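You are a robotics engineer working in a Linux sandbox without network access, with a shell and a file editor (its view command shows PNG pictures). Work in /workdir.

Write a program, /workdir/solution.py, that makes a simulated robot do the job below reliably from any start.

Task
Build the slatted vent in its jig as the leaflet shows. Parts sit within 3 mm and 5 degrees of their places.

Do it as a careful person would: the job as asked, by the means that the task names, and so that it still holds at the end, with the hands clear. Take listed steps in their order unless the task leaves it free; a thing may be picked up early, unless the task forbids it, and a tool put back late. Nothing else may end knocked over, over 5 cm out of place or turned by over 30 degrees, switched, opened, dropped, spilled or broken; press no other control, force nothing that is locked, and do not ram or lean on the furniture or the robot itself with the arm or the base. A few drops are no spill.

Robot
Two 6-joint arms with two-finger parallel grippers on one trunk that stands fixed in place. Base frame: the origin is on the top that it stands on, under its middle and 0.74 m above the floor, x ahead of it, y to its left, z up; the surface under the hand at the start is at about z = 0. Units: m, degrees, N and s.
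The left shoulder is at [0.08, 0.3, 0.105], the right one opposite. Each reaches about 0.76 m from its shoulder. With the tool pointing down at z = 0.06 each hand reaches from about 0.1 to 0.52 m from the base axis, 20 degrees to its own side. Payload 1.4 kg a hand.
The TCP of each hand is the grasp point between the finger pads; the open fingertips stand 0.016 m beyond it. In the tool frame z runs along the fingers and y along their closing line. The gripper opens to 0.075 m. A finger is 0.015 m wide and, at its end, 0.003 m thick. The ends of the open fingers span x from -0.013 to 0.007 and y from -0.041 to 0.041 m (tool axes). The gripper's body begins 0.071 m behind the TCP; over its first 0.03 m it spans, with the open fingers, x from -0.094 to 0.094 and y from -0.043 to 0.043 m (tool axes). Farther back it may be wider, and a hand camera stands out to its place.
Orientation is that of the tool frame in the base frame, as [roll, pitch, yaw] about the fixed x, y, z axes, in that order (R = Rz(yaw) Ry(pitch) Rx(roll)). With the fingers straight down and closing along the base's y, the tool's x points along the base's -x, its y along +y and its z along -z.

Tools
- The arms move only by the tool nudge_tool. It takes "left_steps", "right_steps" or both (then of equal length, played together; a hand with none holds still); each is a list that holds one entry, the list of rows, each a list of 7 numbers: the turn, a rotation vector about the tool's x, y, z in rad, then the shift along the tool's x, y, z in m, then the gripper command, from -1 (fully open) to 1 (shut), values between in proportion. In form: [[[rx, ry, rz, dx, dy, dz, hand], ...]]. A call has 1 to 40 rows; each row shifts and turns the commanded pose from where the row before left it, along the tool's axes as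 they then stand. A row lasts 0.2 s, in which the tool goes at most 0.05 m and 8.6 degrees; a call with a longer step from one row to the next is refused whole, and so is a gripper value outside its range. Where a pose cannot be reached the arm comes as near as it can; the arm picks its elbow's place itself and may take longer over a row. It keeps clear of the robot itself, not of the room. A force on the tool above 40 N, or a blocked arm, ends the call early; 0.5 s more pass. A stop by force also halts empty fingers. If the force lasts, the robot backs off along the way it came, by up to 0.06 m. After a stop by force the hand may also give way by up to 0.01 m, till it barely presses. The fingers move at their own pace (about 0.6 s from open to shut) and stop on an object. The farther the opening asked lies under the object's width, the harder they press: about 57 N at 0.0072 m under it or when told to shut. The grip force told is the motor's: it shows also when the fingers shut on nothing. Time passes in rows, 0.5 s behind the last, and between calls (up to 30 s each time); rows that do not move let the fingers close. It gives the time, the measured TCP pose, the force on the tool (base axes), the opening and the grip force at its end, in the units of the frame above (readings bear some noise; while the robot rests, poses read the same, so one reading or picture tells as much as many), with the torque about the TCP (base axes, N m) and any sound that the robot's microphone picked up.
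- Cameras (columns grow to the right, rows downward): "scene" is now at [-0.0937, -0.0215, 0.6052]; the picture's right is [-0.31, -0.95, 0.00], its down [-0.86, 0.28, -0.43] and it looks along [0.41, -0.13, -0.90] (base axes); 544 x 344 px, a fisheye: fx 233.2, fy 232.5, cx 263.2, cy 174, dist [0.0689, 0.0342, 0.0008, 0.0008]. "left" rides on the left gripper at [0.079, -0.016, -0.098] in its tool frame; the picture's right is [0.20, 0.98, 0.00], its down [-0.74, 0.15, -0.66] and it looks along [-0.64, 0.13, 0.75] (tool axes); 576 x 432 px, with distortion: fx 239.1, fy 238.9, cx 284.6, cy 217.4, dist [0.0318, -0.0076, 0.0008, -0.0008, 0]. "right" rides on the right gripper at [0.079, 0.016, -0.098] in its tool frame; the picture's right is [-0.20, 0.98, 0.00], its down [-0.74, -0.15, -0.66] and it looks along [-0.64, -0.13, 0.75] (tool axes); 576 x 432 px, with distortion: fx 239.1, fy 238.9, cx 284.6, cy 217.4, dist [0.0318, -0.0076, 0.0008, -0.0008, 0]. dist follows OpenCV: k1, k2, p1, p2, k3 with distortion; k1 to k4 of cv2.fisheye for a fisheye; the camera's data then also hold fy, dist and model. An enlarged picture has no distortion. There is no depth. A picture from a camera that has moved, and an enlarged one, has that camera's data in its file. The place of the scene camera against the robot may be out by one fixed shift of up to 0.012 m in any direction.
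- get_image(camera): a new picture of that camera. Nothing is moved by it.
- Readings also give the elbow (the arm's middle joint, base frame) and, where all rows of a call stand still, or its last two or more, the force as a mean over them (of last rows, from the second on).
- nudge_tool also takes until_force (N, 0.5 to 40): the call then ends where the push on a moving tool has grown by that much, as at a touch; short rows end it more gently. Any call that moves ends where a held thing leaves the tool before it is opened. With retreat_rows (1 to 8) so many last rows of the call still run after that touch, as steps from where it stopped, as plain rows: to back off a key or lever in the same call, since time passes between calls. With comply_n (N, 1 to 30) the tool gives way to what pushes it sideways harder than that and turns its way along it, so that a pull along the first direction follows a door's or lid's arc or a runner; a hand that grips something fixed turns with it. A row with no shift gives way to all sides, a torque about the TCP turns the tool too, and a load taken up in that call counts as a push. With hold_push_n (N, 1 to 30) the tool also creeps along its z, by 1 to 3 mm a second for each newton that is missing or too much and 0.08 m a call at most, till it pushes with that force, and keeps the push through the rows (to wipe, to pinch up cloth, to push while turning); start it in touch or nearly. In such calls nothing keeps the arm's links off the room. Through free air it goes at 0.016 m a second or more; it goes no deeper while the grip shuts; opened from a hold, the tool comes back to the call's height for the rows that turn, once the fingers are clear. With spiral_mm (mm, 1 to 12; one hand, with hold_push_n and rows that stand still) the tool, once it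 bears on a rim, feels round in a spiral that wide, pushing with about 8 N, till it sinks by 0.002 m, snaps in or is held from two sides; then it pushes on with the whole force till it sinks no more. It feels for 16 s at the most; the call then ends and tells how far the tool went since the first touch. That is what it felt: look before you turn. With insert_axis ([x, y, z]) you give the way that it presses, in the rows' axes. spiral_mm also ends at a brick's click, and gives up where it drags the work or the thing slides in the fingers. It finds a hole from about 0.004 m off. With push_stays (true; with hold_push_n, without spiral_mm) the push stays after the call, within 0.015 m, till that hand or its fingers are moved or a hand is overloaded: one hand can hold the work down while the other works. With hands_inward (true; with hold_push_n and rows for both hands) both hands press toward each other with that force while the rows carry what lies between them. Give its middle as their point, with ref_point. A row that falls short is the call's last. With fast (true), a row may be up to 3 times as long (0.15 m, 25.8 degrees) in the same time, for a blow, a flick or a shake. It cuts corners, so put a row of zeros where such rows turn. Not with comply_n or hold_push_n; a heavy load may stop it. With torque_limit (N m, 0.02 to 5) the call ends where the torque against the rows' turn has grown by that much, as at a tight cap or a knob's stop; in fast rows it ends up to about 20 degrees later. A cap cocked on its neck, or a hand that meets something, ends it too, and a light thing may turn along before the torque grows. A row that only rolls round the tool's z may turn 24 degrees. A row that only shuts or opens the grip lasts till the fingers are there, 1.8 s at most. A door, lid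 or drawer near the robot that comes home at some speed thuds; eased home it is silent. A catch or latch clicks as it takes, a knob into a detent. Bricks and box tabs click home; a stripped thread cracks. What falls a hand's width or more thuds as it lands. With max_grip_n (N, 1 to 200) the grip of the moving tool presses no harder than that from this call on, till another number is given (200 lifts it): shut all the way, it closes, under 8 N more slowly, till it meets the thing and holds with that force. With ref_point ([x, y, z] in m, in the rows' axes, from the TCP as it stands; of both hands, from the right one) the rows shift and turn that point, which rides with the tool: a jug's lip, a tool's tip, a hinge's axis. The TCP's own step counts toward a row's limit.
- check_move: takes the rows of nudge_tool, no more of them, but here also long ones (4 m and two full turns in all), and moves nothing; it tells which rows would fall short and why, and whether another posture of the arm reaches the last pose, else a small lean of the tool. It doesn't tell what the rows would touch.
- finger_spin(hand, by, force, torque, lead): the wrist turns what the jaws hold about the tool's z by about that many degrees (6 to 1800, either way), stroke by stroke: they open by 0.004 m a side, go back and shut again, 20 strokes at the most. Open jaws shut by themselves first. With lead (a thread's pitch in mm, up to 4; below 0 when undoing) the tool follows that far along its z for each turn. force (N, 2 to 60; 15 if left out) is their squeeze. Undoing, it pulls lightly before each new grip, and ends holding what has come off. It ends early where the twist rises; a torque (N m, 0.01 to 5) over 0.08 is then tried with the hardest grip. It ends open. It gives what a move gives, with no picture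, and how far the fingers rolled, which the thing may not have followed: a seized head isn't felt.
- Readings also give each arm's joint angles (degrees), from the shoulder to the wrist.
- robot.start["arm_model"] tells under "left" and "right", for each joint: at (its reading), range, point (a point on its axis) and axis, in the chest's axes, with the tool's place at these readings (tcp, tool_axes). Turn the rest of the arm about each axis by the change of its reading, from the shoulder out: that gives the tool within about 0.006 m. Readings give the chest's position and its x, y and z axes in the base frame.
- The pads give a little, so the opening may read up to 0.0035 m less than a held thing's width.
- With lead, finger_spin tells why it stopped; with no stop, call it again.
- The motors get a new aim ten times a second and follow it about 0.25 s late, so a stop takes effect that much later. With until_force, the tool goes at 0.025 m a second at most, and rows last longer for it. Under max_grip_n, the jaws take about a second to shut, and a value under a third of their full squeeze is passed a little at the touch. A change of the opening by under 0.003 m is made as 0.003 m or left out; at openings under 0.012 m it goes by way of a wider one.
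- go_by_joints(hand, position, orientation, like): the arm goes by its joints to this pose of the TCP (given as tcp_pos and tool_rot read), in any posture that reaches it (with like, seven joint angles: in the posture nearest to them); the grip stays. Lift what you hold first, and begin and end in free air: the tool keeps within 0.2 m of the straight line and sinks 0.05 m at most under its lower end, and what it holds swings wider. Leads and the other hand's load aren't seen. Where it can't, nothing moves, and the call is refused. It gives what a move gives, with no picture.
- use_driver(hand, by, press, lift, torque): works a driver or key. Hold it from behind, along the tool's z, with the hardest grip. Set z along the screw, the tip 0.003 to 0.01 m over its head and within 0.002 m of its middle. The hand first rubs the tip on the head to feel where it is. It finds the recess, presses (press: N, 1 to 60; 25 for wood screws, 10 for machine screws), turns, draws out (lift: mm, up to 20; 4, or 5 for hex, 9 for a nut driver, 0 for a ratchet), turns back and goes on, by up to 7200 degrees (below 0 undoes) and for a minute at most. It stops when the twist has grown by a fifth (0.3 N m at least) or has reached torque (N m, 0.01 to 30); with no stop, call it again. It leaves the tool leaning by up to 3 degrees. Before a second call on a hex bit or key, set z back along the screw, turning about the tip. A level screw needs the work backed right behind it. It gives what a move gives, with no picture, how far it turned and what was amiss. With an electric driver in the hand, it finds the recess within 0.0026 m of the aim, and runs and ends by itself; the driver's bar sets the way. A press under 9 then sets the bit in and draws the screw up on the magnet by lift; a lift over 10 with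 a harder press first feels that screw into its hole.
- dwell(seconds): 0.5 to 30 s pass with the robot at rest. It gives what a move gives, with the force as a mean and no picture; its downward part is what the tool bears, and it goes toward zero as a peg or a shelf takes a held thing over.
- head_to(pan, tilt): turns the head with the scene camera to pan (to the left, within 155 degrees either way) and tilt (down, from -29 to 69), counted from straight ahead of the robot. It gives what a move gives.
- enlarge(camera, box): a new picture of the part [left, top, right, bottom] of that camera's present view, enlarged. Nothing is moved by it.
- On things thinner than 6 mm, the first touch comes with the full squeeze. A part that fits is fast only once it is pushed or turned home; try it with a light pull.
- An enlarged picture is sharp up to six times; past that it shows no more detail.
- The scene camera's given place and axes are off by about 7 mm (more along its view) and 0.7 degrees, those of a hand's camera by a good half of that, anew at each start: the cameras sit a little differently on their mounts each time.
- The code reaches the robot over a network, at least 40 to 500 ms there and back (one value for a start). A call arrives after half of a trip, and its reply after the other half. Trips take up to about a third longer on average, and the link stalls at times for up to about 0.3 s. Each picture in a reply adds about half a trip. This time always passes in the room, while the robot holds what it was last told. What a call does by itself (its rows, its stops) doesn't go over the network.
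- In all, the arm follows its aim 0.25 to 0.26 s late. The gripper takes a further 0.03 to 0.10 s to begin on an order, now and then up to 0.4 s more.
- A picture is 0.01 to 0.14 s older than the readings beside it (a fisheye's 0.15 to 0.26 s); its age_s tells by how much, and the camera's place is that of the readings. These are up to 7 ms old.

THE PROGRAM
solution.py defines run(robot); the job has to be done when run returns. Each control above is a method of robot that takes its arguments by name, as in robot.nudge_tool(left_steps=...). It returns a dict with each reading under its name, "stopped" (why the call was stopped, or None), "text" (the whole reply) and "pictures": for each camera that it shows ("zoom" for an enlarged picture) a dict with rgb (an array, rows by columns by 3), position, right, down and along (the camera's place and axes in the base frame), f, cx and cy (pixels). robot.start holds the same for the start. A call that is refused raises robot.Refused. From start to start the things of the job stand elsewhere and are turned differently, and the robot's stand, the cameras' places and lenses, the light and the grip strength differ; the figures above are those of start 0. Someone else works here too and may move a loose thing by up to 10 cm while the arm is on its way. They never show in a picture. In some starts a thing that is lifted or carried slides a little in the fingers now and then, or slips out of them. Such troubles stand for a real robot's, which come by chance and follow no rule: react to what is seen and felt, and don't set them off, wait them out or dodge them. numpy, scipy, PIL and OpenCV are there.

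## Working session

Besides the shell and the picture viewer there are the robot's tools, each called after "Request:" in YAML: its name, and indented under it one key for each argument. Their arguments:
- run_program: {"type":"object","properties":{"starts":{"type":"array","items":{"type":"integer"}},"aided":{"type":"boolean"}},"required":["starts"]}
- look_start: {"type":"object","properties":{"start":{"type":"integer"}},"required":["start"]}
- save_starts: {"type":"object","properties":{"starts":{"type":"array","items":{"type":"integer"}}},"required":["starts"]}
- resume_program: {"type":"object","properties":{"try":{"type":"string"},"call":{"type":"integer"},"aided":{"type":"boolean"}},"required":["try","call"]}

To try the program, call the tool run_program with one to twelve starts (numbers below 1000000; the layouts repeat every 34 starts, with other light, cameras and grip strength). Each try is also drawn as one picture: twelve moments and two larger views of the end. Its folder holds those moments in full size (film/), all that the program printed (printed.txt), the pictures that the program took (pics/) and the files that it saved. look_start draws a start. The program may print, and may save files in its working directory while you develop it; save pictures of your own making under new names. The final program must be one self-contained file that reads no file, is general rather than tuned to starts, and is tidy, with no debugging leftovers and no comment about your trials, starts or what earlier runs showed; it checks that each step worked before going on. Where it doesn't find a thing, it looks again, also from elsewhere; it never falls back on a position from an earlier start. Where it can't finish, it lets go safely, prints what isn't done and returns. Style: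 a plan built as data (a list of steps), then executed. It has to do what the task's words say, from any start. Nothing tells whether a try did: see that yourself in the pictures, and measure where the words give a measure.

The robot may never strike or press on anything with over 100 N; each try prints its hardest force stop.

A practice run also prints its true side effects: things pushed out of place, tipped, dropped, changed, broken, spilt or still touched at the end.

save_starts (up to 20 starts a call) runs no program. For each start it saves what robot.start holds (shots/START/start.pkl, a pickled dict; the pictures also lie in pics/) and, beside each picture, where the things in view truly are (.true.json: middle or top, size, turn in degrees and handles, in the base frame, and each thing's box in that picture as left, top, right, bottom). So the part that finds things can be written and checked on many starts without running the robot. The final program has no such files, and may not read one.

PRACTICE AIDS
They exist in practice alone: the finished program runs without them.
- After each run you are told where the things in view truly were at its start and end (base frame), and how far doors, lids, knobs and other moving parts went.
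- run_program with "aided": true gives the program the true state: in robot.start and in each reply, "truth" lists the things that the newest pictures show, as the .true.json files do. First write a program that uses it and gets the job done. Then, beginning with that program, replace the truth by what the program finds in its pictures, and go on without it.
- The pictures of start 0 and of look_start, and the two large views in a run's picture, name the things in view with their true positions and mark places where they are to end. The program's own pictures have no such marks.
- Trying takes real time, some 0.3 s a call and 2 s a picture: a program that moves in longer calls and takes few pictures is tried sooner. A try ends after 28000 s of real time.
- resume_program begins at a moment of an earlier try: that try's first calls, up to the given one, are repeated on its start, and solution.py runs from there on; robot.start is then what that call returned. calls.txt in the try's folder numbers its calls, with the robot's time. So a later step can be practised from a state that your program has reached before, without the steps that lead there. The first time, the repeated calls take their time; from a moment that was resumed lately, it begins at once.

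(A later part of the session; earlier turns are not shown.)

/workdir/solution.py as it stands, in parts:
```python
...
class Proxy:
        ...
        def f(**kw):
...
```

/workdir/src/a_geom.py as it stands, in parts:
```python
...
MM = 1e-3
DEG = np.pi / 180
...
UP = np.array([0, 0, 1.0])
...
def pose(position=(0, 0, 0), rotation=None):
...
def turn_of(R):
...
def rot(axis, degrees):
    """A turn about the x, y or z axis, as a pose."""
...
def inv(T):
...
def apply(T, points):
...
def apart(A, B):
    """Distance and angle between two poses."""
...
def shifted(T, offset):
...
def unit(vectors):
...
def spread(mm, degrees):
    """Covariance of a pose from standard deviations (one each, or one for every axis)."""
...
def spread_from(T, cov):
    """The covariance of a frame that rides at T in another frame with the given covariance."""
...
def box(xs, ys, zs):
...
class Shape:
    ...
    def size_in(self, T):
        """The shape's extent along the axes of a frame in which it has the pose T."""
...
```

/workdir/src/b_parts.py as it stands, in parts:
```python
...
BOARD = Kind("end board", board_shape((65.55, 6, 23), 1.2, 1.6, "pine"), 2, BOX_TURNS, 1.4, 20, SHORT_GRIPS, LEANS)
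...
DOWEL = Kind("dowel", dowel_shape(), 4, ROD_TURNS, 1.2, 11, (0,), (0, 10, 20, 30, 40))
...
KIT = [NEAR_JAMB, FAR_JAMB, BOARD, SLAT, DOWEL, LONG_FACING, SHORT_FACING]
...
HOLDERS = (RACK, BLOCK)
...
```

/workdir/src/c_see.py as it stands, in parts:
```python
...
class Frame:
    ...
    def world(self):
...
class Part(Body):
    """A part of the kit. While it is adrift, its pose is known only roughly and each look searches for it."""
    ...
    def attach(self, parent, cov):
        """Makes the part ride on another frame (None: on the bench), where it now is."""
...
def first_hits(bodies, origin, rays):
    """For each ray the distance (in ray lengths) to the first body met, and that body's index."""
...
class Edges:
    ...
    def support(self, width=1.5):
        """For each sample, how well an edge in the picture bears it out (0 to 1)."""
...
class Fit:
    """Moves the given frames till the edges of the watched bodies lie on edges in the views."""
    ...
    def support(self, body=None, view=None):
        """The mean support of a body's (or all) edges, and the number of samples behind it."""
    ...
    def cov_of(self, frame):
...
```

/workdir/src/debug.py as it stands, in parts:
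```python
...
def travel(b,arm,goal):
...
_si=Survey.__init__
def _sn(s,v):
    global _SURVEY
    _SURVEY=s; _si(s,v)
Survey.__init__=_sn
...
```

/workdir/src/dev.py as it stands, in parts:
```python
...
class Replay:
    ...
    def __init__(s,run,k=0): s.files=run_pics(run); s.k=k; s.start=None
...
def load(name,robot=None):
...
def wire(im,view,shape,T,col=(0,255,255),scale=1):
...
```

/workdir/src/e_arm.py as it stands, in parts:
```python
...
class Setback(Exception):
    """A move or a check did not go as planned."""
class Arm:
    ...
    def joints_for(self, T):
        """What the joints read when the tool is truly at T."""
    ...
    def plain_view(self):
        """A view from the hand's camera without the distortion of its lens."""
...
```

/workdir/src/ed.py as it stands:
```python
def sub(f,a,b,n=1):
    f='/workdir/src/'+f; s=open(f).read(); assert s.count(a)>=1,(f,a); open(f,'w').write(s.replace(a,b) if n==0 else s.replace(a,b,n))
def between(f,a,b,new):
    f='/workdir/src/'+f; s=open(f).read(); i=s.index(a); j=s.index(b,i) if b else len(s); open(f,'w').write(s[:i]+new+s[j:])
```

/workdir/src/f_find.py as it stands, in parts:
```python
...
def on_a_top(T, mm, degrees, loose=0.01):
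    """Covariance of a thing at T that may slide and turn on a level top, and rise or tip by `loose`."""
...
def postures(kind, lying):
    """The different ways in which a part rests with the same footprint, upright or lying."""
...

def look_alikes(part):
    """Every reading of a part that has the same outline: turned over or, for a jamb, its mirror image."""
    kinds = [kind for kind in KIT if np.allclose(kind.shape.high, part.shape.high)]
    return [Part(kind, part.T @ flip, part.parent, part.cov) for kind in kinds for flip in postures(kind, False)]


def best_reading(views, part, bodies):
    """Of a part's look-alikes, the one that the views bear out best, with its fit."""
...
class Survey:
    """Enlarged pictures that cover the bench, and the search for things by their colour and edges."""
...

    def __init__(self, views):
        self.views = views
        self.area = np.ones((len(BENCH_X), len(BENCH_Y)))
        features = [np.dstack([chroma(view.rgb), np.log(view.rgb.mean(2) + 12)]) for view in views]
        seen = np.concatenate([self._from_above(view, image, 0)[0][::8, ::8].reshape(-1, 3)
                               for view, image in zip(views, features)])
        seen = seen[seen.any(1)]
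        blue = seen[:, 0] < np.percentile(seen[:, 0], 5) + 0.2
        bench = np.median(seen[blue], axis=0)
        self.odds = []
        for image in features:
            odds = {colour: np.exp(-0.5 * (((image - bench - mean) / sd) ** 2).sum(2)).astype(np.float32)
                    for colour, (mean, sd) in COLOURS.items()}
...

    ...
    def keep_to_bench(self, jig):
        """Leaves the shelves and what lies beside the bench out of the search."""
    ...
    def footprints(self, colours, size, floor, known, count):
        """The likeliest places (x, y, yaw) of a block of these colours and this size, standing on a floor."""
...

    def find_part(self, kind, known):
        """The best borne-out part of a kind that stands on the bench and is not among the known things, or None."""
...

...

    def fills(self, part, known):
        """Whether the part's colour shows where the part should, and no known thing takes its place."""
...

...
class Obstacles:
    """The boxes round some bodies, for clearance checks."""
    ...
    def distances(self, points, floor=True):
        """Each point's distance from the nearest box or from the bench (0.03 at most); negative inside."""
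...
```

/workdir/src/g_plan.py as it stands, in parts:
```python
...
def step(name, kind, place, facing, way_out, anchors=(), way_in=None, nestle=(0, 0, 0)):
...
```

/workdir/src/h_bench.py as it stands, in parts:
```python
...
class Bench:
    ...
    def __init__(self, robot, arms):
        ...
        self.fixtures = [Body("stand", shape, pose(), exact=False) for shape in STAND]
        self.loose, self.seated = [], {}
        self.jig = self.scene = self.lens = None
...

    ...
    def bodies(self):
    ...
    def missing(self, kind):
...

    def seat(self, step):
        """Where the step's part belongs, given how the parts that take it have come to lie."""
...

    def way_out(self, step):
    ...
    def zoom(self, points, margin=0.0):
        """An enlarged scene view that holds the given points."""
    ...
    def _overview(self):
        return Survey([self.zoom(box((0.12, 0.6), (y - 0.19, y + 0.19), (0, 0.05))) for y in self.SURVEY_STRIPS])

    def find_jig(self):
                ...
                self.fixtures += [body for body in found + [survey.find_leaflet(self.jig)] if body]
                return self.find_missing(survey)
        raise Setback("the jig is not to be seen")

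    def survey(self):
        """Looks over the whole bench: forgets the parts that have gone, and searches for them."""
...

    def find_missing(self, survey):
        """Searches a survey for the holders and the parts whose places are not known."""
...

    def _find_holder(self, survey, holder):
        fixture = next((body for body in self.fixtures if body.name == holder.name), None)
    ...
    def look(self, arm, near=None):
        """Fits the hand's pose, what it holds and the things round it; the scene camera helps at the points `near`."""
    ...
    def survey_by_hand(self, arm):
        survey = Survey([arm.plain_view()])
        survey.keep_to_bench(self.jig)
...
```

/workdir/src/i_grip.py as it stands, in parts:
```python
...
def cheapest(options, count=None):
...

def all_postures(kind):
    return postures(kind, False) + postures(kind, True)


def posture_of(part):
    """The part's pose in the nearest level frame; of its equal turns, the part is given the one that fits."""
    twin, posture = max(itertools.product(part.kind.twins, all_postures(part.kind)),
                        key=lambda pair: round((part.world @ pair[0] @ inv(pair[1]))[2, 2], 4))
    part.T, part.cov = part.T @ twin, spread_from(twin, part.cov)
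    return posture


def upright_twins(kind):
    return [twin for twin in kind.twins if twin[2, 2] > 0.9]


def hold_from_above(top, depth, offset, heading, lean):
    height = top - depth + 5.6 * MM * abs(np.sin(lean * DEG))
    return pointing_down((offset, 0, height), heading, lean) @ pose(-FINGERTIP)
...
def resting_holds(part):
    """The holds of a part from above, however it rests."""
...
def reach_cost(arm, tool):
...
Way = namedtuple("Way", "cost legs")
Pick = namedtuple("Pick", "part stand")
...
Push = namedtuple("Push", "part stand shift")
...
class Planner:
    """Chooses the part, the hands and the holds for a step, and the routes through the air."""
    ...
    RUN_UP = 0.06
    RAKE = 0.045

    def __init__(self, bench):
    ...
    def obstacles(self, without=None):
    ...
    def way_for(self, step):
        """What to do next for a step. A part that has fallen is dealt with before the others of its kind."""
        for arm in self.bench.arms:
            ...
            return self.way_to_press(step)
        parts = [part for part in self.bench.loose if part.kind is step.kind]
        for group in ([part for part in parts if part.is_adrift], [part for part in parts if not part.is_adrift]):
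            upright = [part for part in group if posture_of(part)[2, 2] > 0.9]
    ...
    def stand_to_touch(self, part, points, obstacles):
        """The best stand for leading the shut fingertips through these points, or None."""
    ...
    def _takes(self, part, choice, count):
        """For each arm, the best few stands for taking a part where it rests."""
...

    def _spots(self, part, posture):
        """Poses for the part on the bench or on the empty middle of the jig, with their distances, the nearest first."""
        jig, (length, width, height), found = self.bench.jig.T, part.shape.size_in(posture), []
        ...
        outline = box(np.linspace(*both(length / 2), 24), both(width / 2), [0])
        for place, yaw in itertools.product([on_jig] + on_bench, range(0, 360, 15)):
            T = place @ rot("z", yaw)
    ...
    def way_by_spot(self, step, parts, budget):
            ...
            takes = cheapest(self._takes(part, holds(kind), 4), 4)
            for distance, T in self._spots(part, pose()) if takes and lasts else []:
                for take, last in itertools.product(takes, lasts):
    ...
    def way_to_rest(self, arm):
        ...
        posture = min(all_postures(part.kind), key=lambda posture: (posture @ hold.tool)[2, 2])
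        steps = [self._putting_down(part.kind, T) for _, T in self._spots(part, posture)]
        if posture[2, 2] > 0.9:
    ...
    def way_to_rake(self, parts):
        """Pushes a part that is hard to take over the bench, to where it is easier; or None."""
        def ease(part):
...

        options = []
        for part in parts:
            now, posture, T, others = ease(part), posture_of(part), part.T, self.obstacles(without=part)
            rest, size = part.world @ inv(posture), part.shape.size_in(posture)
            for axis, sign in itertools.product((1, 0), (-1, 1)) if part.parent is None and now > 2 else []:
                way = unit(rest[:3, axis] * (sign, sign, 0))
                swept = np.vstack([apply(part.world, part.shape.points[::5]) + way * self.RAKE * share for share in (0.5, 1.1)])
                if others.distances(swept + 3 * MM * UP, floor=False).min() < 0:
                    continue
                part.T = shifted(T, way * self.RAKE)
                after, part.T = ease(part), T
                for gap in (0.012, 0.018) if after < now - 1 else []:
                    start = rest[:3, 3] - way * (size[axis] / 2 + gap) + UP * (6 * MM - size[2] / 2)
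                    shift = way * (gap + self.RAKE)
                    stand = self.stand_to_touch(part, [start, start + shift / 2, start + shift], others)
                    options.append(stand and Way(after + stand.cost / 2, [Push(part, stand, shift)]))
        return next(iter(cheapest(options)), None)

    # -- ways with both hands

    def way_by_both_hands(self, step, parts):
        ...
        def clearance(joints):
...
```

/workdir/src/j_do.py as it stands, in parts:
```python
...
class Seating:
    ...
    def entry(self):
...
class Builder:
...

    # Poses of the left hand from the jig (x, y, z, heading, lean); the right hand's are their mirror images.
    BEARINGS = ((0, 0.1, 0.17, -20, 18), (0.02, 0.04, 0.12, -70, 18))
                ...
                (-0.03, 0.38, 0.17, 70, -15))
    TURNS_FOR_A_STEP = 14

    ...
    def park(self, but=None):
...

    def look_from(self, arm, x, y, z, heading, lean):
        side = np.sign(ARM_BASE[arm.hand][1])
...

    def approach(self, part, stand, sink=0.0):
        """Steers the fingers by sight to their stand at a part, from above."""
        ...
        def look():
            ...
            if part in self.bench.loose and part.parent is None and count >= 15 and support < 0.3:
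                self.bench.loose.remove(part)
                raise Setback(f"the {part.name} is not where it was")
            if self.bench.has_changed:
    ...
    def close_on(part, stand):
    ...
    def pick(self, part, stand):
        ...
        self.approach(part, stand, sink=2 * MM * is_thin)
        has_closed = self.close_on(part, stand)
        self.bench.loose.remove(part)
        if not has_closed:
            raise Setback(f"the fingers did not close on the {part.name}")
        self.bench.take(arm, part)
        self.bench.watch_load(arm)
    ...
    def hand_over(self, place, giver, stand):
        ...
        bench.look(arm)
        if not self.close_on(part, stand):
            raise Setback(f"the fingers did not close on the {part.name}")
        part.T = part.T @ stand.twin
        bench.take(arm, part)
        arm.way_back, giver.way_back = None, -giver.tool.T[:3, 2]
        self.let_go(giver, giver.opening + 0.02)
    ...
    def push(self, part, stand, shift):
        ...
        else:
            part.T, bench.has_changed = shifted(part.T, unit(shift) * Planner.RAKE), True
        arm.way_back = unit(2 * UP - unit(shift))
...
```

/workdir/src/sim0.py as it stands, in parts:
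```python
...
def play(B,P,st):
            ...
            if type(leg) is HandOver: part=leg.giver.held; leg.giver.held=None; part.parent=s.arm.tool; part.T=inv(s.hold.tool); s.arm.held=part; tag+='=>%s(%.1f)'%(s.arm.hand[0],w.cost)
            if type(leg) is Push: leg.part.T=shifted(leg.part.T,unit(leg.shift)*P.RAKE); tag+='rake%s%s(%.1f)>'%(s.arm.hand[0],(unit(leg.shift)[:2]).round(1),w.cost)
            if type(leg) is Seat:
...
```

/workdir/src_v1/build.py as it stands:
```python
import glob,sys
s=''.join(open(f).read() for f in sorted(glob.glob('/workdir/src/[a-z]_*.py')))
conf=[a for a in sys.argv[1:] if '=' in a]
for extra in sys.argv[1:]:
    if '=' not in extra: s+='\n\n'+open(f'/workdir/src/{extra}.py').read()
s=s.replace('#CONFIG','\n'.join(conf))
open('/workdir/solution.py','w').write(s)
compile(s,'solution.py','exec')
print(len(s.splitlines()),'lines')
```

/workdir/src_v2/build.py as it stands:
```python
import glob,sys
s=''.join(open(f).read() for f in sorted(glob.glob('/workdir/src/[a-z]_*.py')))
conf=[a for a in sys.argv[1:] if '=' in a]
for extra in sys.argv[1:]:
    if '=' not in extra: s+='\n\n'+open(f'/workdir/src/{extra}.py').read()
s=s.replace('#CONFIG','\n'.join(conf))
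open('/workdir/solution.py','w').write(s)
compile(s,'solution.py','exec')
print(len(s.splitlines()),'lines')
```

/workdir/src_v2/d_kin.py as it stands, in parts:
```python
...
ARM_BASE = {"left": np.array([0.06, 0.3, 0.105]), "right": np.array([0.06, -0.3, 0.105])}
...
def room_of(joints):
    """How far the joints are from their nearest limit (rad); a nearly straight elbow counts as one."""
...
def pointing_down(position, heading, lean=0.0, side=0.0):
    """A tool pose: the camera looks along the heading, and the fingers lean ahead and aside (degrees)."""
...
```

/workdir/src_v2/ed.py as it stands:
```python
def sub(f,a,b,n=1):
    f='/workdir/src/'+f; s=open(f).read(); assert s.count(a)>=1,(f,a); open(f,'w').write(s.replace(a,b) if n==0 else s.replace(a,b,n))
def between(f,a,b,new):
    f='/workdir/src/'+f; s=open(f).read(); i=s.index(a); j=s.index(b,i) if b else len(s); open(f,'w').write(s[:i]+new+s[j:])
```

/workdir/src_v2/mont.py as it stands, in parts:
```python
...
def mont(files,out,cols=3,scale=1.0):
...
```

View /workdir/runs/019_start3/film.png

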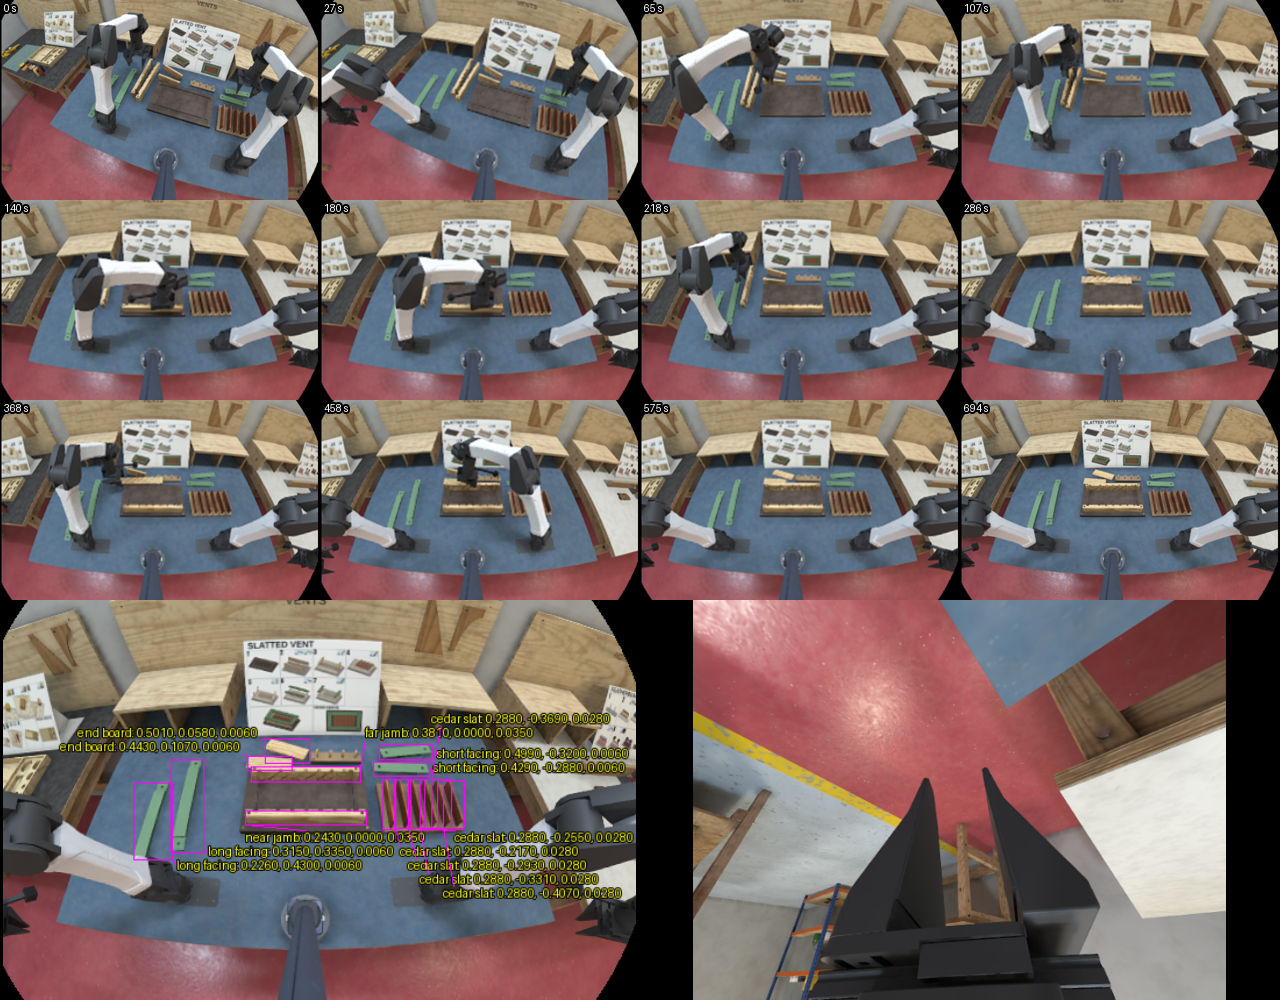

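```bash
cd /workdir; grep -E "STEP|PICK|SETBACK|SURVEY|INJECT|SEATED|HAND_OVER|PUSH|INSERT|SET_DOWN|planned|STOPPED|LOW" runs/019_start3/log.txt | cut -c1-330 | tail -n +41 | awk '!(/SURVEY/ && s==1){print} {s=/SURVEY/}' | head -16; ls runs/019_start3/survey* | tr '\n' ' '; cat > /tmp/s1.py <<'EOF'
exec(open('/workdir/src/dev.py').read())
out=[]
for a in sys.argv[1:]:
    run,call=a.split(':'); B,views=load(f'/workdir/runs/{run}/survey_{call}.pkl')
    v=views[2] if len(views)>1 else views[0]
    im=np.clip(v.rgb,0,255).astype(np.uint8)[:,:,::-1].copy()
    for p in B.loose:
        if p.parent is None: wire(im,v,p.shape,p.world,(0,255,255) if p.is_adrift else (255,255,0))
    cv2.imwrite(f'/tmp/s_{len(out)}.png',im); out.append(f'/tmp/s_{len(out)}.png'); print(im.shape)
os.system('python3 /workdir/src/mont.py 2 1 '+' '.join(out))
EOF
python3 /tmp/s1.py 019_start3:137 019_start3:$(ls runs/019_start3/survey* | sed 's/.*_//;s/.pkl//' | sort -n | awk '$1>235' | head -1) 019_start10:102 019_start10:202
```

```text
 235   476  SEATED far jamb out 0.2 est-true [0.4 0.4 0. ] y-90.0 t0 [  0.2   0.4   0.0| 0.01 -0.76  0.00]
 235   476 ==== STEP left end board real 267s
 241   489  SURVEY missing {} jig [321.23   6.64] [('end board', [444.0, 108.0, 5.0], [0.01, 1.0, -0.02], 'est-true [ 0.6  0.7 -1. ] y7.0 t90')]
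 241   489 planned in 4s
 241   489 PICK end board at [509. 107.  23.] up [ 0. -0.  1.] left cost 1.7 z [ 0.  0. -1.] tip [0. 0. 3.] tilt 4 open 32 short 0
 253   520 INSERT [320. 129.  35.] left cost 0.0 z [ 0.  0. -1.] tip [0. 0. 3.] tilt 0 open 22 short 0
 254   523  INJECT drop 0.3 [453. 101. 102.]
 256   526  SETBACK injected drop
 266   538   SURVEY missing {} jig [321.23   6.64] [('end board', [442.0, 108.0, 4.0], [0.02, 1.0, 0.02], 'est-true [-0.7  0.8 -1.7] y156.0 t90'), ('end board', [502.0, 58.0, 5.0], [0.01, 1.0, 0.0], 'est-true [ 0.8  0.1 -1. ] y-92.0 t90')]
 266   538 SETBACK no hand can bring the left end board to its place
 273   554   SURVEY missing {} jig [321.23   6.64] [('end board', [442.0, 108.0, 4.0], [0.02, 1.0, 0.02], 'est-true [-0.7  0.8 -1.7] y156.0 t90'), ('end board', [502.0, 58.0, 5.0], [0.01, 1.0, 0.0], 'est-true [ 0.8  0.1 -1. ] y-92.0 t90')]
 273   554 SETBACK no hand can bring the left end board to its place
 280   565   SURVEY missing {} jig [321.23   6.64] [('end board', [442.0, 108.0, 4.0], [0.02, 1.0, 0.02], 'est-true [-0.7  0.8 -1.7] y156.0 t90'), ('end board', [502.0, 58.0, 5.0], [0.01, 1.0, 0.0], 'est-true [ 0.8  0.1 -1. ] y-92.0 t90')]
 280   565 SETBACK no hand can bring the left end board to its place
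 287   576   SURVEY missing {} jig [321.23   6.64] [('end board', [442.0, 108.0, 4.0], [0.02, 1.0, 0.02], 'est-true [-0.7  0.8 -1.7] y156.0 t90'), ('end board', [502.0, 58.0, 5.0], [0.01, 1.0, 0.0], 'est-true [ 0.8  0.1 -1. ] y-92.0 t90')]
 287   576 SETBACK no hand can bring the left end board to its place
runs/019_start3/survey_111.pkl runs/019_start3/survey_137.pkl runs/019_start3/survey_138.pkl runs/019_start3/survey_139.pkl runs/019_start3/survey_140.pkl runs/019_start3/survey_141.pkl runs/019_start3/survey_142.pkl runs/019_start3/survey_143.pkl runs/019_start3/survey_144.pkl runs/019_start3/survey_145.pkl runs/019_start3/survey_162.pkl runs/019_start3/survey_163.pkl runs/019_start3/survey_164.pkl runs/019_start3/survey_165.pkl runs/019_start3/survey_166.pkl runs/019_start3/survey_167.pkl runs/019_start3/survey_168.pkl runs/019_start3/survey_169.pkl runs/019_start3/survey_170.pkl runs/019_start3/survey_23.pkl runs/019_start3/survey_241.pkl runs/019_start3/survey_266.pkl runs/019_start3/survey_273.pkl runs/019_start3/survey_280.pkl runs/019_start3/survey_287.pkl runs/019_start3/survey_294.pkl runs/019_start3/survey_301.pkl runs/019_start3/survey_308.pkl runs/019_start3/survey_315.pkl runs/019_start3/survey_322.pkl runs/019_start3/survey_329.pkl runs/019_start3/survey_336.pkl runs/019_start3/survey_343.pkl runs/019_start3/survey_350.pkl runs/019_start3/survey_357.pkl (544, 544, 3)
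(544, 544, 3)
(544, 544, 3)
(544, 544, 3)
```

View /workdir/pics/m.png

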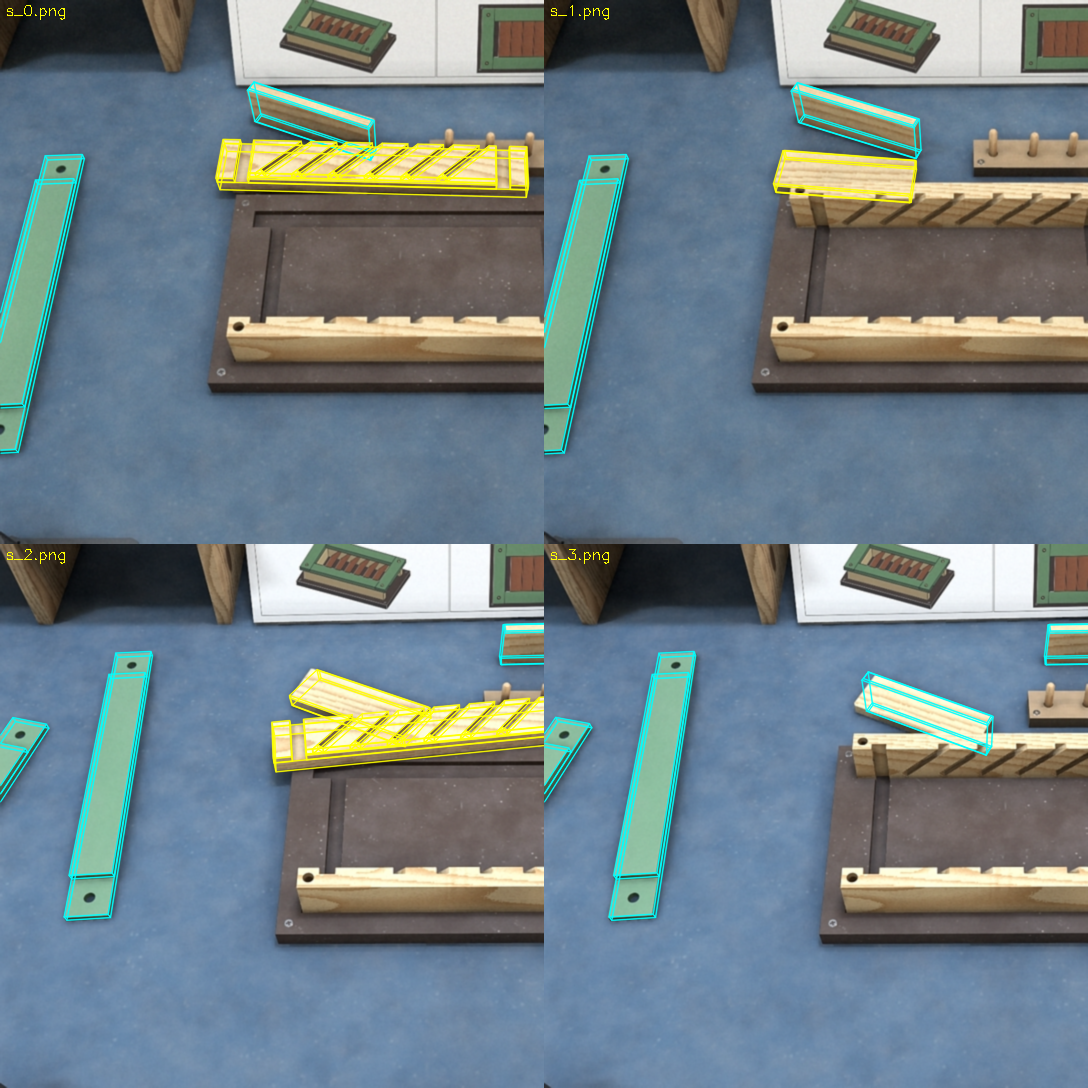

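```bash
cd /workdir; cat > /tmp/s2.py <<'EOF'
exec(open('/workdir/src/dev.py').read())
b=load('/workdir/runs/019_start3/'+sorted([f for f in os.listdir('/workdir/runs/019_start3') if f.startswith('state')],key=lambda f:int(f[6:-4]))[-1])
B,P=b.bench,b.planner; arm=b.arms[0]
for y0 in (0.05,-0.1):
  print('y0',y0)
  for x,y in ((0.11,0.12),(0.11,0.2),(-0.07,0.12),(-0.07,0.2),(0.04,0.28),(-0.03,0.38),(0.0,0.1)):
    row=[]
    for z in (0.12,0.16):
      for h,l in ((-90,-15),(-90,0),(-90,10),(-60,0),(0,-10),(0,5),(70,-15),(70,0)):
        T=pointing_down((0.312+x,y0+y,z),h,l); row.append('%3.0f'%(room_of(arm.joints_for(T))/DEG))
      row.append('|')
    print(x,y,' '.join(row))
for p in B.loose:
    if p.is_adrift:
        print(p.T[:3,3]*1e3, turn_of(p.T@inv(posture_of(p)))/DEG,[(t.arm.hand,round(t.cost,1)) for t in P._takes(p,resting_holds(p),3)])
        T=p.T
        for d in ((0,.045),(0,.09),(0,-.045),(-.045,0),(.02,0),(0,.13)):
            p.T=shifted(T,(*d,0)); print('   ',d,[(t.arm.hand,round(t.cost,1)) for t in P._takes(p,resting_holds(p),3)])
        p.T=T
print([ (f.name,(f.world[:3,3]*1e3).round()) for f in B.fixtures if f.name in('leaflet','jig')])
EOF
python3 /tmp/s2.py; grep -h -B3 "held thing" runs/018_start6/log.txt | cut -c1-250 | head
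```

```text
y0 0.05
0.11 0.12  -4   5  10   2 -17   8   6   7 | -16  -6  -1 -10 -32  -3  -3  -3 |
0.11 0.2   4   8  10   6 -11  11   3   8 |  -6  -2  -0  -4 -27   1  -6  -2 |
-0.07 0.12   5  13  17  13   6  16  14  11 |  -4   3   8   4  -3   7   5   2 |
-0.07 0.2   7  11  12  12   5  15   9  10 |  -2   2   3   3  -4   6  -0   1 |
0.04 0.28  13  12  11  12   0  16   5  12 |   4   3   2   3  -9   7  -4   3 |
-0.03 0.38  16   6  -1  13   5  16   2  13 |   9   3  -2   3  -5   7  -7   3 |
0.0 0.1   3  12  17  11   2  16  15  13 |  -7   2   8   2  -8   6   6   3 |
y0 -0.1
0.11 0.12 -25 -18  -6 -18 -24 -15   5  -5 | -29 -22 -17 -21 -27 -19  -7 -24 |
0.11 0.2 -21  -2   7  -7 -26   2   7   3 | -30 -17  -5 -24 -30 -12  -3  -7 |
-0.07 0.12  -9   8  18   7   2  12   5  -1 | -20  -2   9  -3  -8   3   5  -1 |
-0.07 0.2   1  12  19  12   6  15  19  10 |  -9   3  10   3  -4   6  10   3 |
0.04 0.28   3  11  15  10  -1  15  12  12 |  -6   2   6   0 -11   5   3   3 |
-0.03 0.38  10  12  12  12   5  17   9  12 |   0   3   3   3  -4   8  -0   3 |
0.0 0.1 -29  -0  12  -2 -11   6  11   5 | -33 -13   2 -18 -30  -5   9  -2 |
[450.91 115.09   4.28] [-0.05 -2.12 84.33] []
    (0, 0.045) []
    (0, 0.09) []
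    (0, -0.045) []
    (-0.045, 0) []
    (0.02, 0) []
    (0, 0.13) []
[510.72  65.76   5.03] [ 0.21 -0.56 67.62] []
    (0, 0.045) [('left', np.float64(3.8)), ('left', np.float64(4.0)), ('left', np.float64(4.2))]
    (0, 0.09) [('left', np.float64(3.3)), ('left', np.float64(3.5)), ('left', np.float64(3.6))]
    (0, -0.045) [('right', np.float64(3.2)), ('right', np.float64(4.1))]
    (-0.045, 0) []
    (0.02, 0) []
    (0, 0.13) [('left', np.float64(2.8)), ('left', np.float64(3.0)), ('left', np.float64(3.3))]
[('jig', array([321.,   7.,   0.])), ('leaflet', array([586., -16.,   0.]))]
  38    88  follow miss [ 0.01  1.18 -0.12  0.46 -0.01 -0.02] F[ 1.  4. -1.]
  39    88  look r inn [  0.4  -0.5   0.8| 0.24  0.19 -0.04] sup 0.65/934 held 0.66/74 [ -0.1  -0.0   2.9| 0.24  0.07  0.14] est-true [-0.3  0.6  1. ] y-177.0 t5
  39    88 INSERT
  40    92  STOPPED stopped in row 11 (right hand): the held thing left the tool; the commanded pose is now the measured one
  40    92  SETBACK the right arm was stopped (stopped in row 11 (right hand): the held thing left the tool; the commanded pose is now the measured one)
```

```bash
cd /workdir; cat > /tmp/e.py <<'EOF'
exec(open('/workdir/src/ed.py').read())
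between('i_grip.py','def all_postures','def upright_twins','')
sub('f_find.py','def look_alikes(part):','''def all_postures(kind):
    return postures(kind, False) + postures(kind, True)


def posture_of(part):
    """The part's pose in the nearest level frame; of its equal turns, the part is given the one that fits."""
    twin, posture = max(itertools.product(part.kind.twins, all_postures(part.kind)),
                        key=lambda pair: round((part.world @ pair[0] @ inv(pair[1]))[2, 2], 4))
    part.T, part.cov = part.T @ twin, spread_from(twin, part.cov)
    return posture


def is_near(kind, A, B, mm, degrees):
    """Whether two poses of a part are about the same, but for its equal turns."""
    return apart(A, B)[0] < mm * MM and any(apart(A, B @ twin)[1] < degrees * DEG for twin in kind.twins)


def look_alikes(part):''')
sub('f_find.py','''    def __init__(self, views):
        self.views = views
''','''    def __init__(self, views, mistaken):
        self.views, self.mistaken = views, mistaken
''')
between('f_find.py','    def find_part(self','    def fills(','''    def find_part(self, kind, known, may_have_fallen):
        """The best borne-out part of a kind that is not among the known things, or None.

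        It stands upright on the bench or, if it may have fallen, lies on any side and on top of anything.
        """
        size = kind.shape.size_in(pose())
        standing = [pose((x, y, size[2] / 2)) @ rot("z", yaw)
                    for x, y, yaw in self.footprints([kind.shape.colour], size, 0, known, 6)]
        found = [self._confirm(Part(kind, T, cov=on_a_top(T, 4, 3)), known) for T in standing]
        for T in self._fallen_poses(kind, known, standing) if may_have_fallen else []:
            part = Part(kind, T, cov=spread(4, (7, 3, 3) if kind is not DOWEL else 6))
            part.is_adrift = True
            found.append(self._confirm(part, known))
        return max(filter(None, found), key=lambda entry: entry[0], default=(0, None))[1]

    def _fallen_poses(self, kind, known, tried):
        poses = list(tried)
        for lying, floor in itertools.product((False, True), self.FLOORS):
            posture = postures(kind, lying)[0]
            size = kind.shape.size_in(posture)
            for x, y, yaw in self.footprints([kind.shape.colour], size, floor, known, 3):
                T = self._at_rest(kind, pose((x, y, floor + size[2] / 2)) @ rot("z", yaw) @ posture, posture, known)
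                if T is not None and not any(is_near(kind, T, other, 5, 5) for other in poses):
                    poses.append(T)
        return poses[len(tried):]

    def _at_rest(self, kind, T, posture, known):
        """How a part that is seen at T would rest on the known things; None if that is not at about this height."""
        middle, along, size = T[:3, 3], (T @ inv(posture))[:3, 0], kind.shape.size_in(posture)
        level = pose(middle) @ rot("z", np.arctan2(along[1], along[0]) / DEG)
        grid = box(*[np.linspace(-half, half, int(half / 0.003) + 2) for half in size[:2] / 2 - MM], [0])
        sky = middle * (1, 1, 0) + 5 * UP
        tops = 5 * (1 - np.minimum(first_hits([body for body in known if body.exact], sky,
                                              apply(level, grid) * (1, 1, 0) - sky)[0], 1))
        height, *slopes = linprog([1, 0, 0], -np.c_[np.ones(len(grid)), grid[:, :2]], -tops, bounds=(None, None)).x
        rest = level @ rot("y", -np.arctan(slopes[0]) / DEG) @ rot("x", np.arctan(slopes[1]) / DEG)
        rise, sight = height + size[2] / 2 / rest[2, 2] - middle[2], middle - self.views[0].camera.world[:3, 3]
        return shifted(rest, sight * rise / sight[2]) @ posture if abs(rise) < 0.014 else None

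    def _confirm(self, guess, known):
        """Fits a guess; gives its score and the part, or None if the views do not bear it out."""
        if Fit(self.views, [guess], known + [guess], [guess]).run((14, 5), search=True).support()[0] < 0.25:
            return None
        part, fit = best_reading(self.views, guess, known)
        score = fit.support()[0] - 0.08 * sum(other.kind is part.kind and is_near(part.kind, other.T, part.T, 8, 8)
                                              for other in self.mistaken)
        if part.kind is not guess.kind or score < 0.45 or not self.fills(part, known):
            return None
        if not guess.is_adrift:
            part.cov = on_a_top(part.T, 1.5, 0.6, 0.05)
            return score, part
        part.is_adrift, part.cov = True, 4 * fit.cov_of(part) + spread(1.5, 1.5)
        posture = posture_of(part)
        rest = self._at_rest(part.kind, part.T, posture, known)
        if rest is None or not is_near(part.kind, rest, part.T, 6, 9):
            return score - 0.1, part
        part.T = rest
        return score - 0.03, part

''')
sub('h_bench.py','self.loose, self.seated = [], {}','self.loose, self.seated, self.mistaken = [], {}, []')
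sub('h_bench.py','''        return Survey([self.zoom(box((0.12, 0.6), (y - 0.19, y + 0.19), (0, 0.05))) for y in self.SURVEY_STRIPS])''',
'''        views = [self.zoom(box((0.12, 0.6), (y - 0.19, y + 0.19), (0, 0.05))) for y in self.SURVEY_STRIPS]
        return Survey(views, self.mistaken)''')
sub('h_bench.py','''                return self.find_missing(survey)
''','''                return self.find_missing(survey, may_have_fallen=False)
''')
between('h_bench.py','    def find_missing(self','    def _find_holder','''    def find_missing(self, survey, may_have_fallen=True):
        """Searches a survey for the holders and the parts whose places are not known."""
        offered = [holder.kind for holder in HOLDERS]
        for kind in sorted(KIT, key=lambda kind: kind in offered):
            if kind in offered:
                self._find_holder(survey, HOLDERS[offered.index(kind)])
            while self.missing(kind) > 0 and (part := survey.find_part(kind, self.bodies(), may_have_fallen)):
                self.loose.append(part)

''')
sub('h_bench.py','Survey([arm.plain_view()])','Survey([arm.plain_view()], self.mistaken)')
sub('j_do.py','''                self.bench.loose.remove(part)
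                raise Setback(f"the {part.name} is not where it was")''','''                self.bench.forget(part)
                raise Setback(f"the {part.name} is not where it was")''')
sub('j_do.py','''        has_closed = self.close_on(part, stand)
        self.bench.loose.remove(part)
        if not has_closed:
            raise Setback(f"the fingers did not close on the {part.name}")
''','''        if not self.close_on(part, stand):
            self.bench.forget(part)
            raise Setback(f"the fingers did not close on the {part.name}")
        self.bench.loose.remove(part)
''')
sub('h_bench.py','''    def seat(self, step):''','''    def forget(self, part):
        """Notes that a loose part is not where it was thought to be."""
        self.loose.remove(part)
        part.attach(None, part.cov)
        self.mistaken.append(part)

    def seat(self, step):''')
between('j_do.py','    # Poses of the left hand','    TURNS_FOR','''    # Places of the left hand from the jig (x, y, z, heading, least lean); the right hand's are their mirror images.
    BEARINGS = ((0, 0.1, 0.17, -20, 18), (0.02, 0.04, 0.12, -70, 18))
    LOOKOUTS = ((0.11, 0.2, 0.12, -90, 0), (-0.04, 0.18, 0.13, -90, 0), (0.04, 0.28, 0.13, 0, 0), (-0.03, 0.33, 0.13, 70, 0))
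''')
between('j_do.py','    def look_from','    def approach','''    def look_from(self, arm, x, y, z, heading, least_lean):
        """Takes the hand to a place, if it can get there, and looks; tells whether it did."""
        side = np.sign(ARM_BASE[arm.hand][1])
        for lean in range(least_lean, 31, 6):
            tool = pointing_down(apply(self.bench.jig.T, (x, side * y, z)), side * heading, lean)
            if reach_cost(arm, tool) < np.inf and arm.clearance(arm.joints_for(tool), arm.opening, self.planner.obstacles()) > 0.01:
                self.park(but=arm)
                self.travel(arm, arm.joints_for(tool))
                self.bench.look(arm)
                return True
        return False

    def search(self):
        """Looks over the bench with the scene camera and then, while parts are missing, with the hands' cameras."""
        self.park()
        self.bench.survey()
        for arm, place in itertools.product(self.arms, self.LOOKOUTS):
            if any(self.bench.missing(kind) > 0 for kind in KIT) and self.look_from(arm, *place):
                self.bench.survey_by_hand(arm)

''')
between('i_grip.py','        options = []\n        for part in parts:\n            now','    # -- ways with both','''        options = []
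        for part in parts:
            now, posture, T, others = ease(part), posture_of(part), part.T, self.obstacles(without=part)
            rest, size = part.world @ inv(posture), part.shape.size_in(posture)
            for angle, length in itertools.product(range(0, 360, 45), (0.045, 0.09)) if part.parent is None and now > 2 else []:
                local = rot("z", angle)[:3, 0]
                way, half = unit(rest[:3, :3] @ local * (1, 1, 0)), 0.5 / np.abs(local / size).max()
                swept = np.vstack([part.shape.points[::5] @ T[:3, :3].T + T[:3, 3] + way * far
                                   for far in np.arange(0.01, length + 0.012, 0.01)])
                if others.distances(swept + 3 * MM * UP, floor=False).min() < 0:
                    continue
                part.T = shifted(T, way * length)
                after, part.T = ease(part) + 10 * length + 0.3 * (angle % 180 != 90), T
                for gap in (0.012, 0.018) if after < now - 0.5 else []:
                    start = rest[:3, 3] - way * (half + gap) + UP * (min(6 * MM, 0.55 * size[2]) - size[2] / 2)
                    stand = self.stand_to_touch(part, np.linspace(start, start + way * (gap + length), 4), others)
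                    options.append(stand and Way(after + stand.cost / 2, [Push(part, stand, way * (gap + length))]))
        return next(iter(cheapest(options)), None)

''')
sub('i_grip.py','    RAKE = 0.045\n','')
sub('j_do.py','shifted(part.T, unit(shift) * Planner.RAKE)','shifted(part.T, shift - unit(shift) * 0.01)')
sub('sim0.py','unit(leg.shift)*P.RAKE','leg.shift-unit(leg.shift)*.012')
sub('debug.py',"def _sn(s,v):","def _sn(s,v,m):")
sub('debug.py',"_si(s,v)","_si(s,v,m)")
EOF
python3 /tmp/e.py
cat > /tmp/s3.py <<'EOF'
exec(open('/workdir/src/dev.py').read())
# replay surveys: forget adrift + given kinds, and search again
for a in sys.argv[1:]:
    run,call=a.split(':'); B,views=load(f'/workdir/runs/{run}/survey_{call}.pkl'); B.mistaken=[]
    y0=min((.05,0,-.05,-.1),key=lambda y:abs(y-B.jig.T[1,3])); tt=pose((.312,y0,0))@inv(B.jig.T)
    B.loose=[p for p in B.loose if p.parent or not (p.is_adrift or p.kind is BOARD)]
    S=Survey(views,[]); S.keep_to_bench(B.jig); t=time.time(); n=len(B.loose); B._find_holder=lambda *a:0; B.find_missing(S)
    print(a,'%.0fs'%(time.time()-t),[(p.name,p.is_adrift,((tt@p.T)[:3,3]*1e3).round().tolist(),p.T[2,:3].round(2).tolist()) for p in B.loose[n:]])
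    if a.endswith('266'):
        P=Planner(B)
        for p in B.loose[n:]:
            print([(t.arm.hand,round(t.cost,1)) for t in P._takes(p,resting_holds(p),3)]); t=time.time(); w=P.way_to_rake([p]); print(w and (w.cost,w.legs[0].shift*1e3),time.time()-t)
EOF
python3 /tmp/s3.py 019_start3:137 019_start3:241 019_start3:266 019_start10:102 019_start10:202
```

```text
019_start3:137 7s [('far jamb', True, [439.0, 37.0, 22.0], [0.0, -1.0, 0.07]), ('end board', False, [501.0, 100.0, 23.0], [0.0, -0.0, 1.0])]
019_start3:241 3s [('end board', True, [443.0, 107.0, 6.0], [0.0, 1.0, 0.0]), ('end board', False, [500.0, 100.0, 23.0], [0.0, -0.0, 1.0])]
019_start3:266 3s [('end board', True, [501.0, 58.0, 6.0], [0.0, 1.0, 0.0]), ('end board', True, [443.0, 107.0, 6.0], [0.0, 1.0, 0.0])]
[('right', np.float64(3.5))]
None 1.3078372478485107
[('left', np.float64(2.1)), ('left', np.float64(2.8)), ('left', np.float64(2.8))]
None 2.491250514984131
019_start10:102 6s [('far jamb', True, [419.0, -11.0, 26.0], [-0.01, -1.0, -0.08]), ('end board', False, [540.0, -152.0, 23.0], [-0.0, 0.0, 1.0]), ('end board', True, [438.0, 55.0, 41.0], [-0.16, 0.99, -0.05])]
019_start10:202 3s [('end board', True, [459.0, 38.0, 6.0], [0.0, 1.0, 0.0]), ('end board', False, [539.0, -152.0, 23.0], [-0.0, 0.0, 1.0])]
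```

```bash
cd /workdir; cat > /tmp/e.py <<'EOF'
exec(open('/workdir/src/ed.py').read())
sub('i_grip.py','''    def _spots(self, part, posture):
        """Poses for the part on the bench or on the empty middle of the jig, with their distances, the nearest first."""''','''    def _spots(self, part, posture, jig_too):
        """Poses for the part on the bench, or on the empty middle of the jig too, with their distances; the nearest first."""''')
sub('i_grip.py','itertools.product([on_jig] + on_bench,','itertools.product([on_jig] * jig_too + on_bench,')
sub('i_grip.py','self._spots(part, pose())','self._spots(part, pose(), True)')
sub('i_grip.py','self._spots(part, posture)]','self._spots(part, posture, False)]')
sub('i_grip.py','''        parts = [part for part in self.bench.loose if part.kind is step.kind]
        for group''','''        room = Obstacles([Part(step.kind, shifted(self.bench.seat(step), self.bench.way_out(step) * share)) for share in (0, 1)])
        for part in self.bench.loose:
            if part.is_adrift and part.kind is not step.kind and room.distances(
                    apply(part.world, part.shape.points), floor=False).min() < 5 * MM:
                for take in cheapest(self._takes(part, resting_holds(part), 1), 1):
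                    return Way(take.cost, [Pick(part, take)])
        parts = [part for part in self.bench.loose if part.kind is step.kind]
        for group''')
sub('i_grip.py','''        """What to do next for a step. A part that has fallen is dealt with before the others of its kind."""''','''        """What to do next for a step. Fallen parts come first: those that lie in the way, then those that it can use."""''')
EOF
python3 /tmp/e.py; python3 src/build.py debug
```

```text
2446 lines
```

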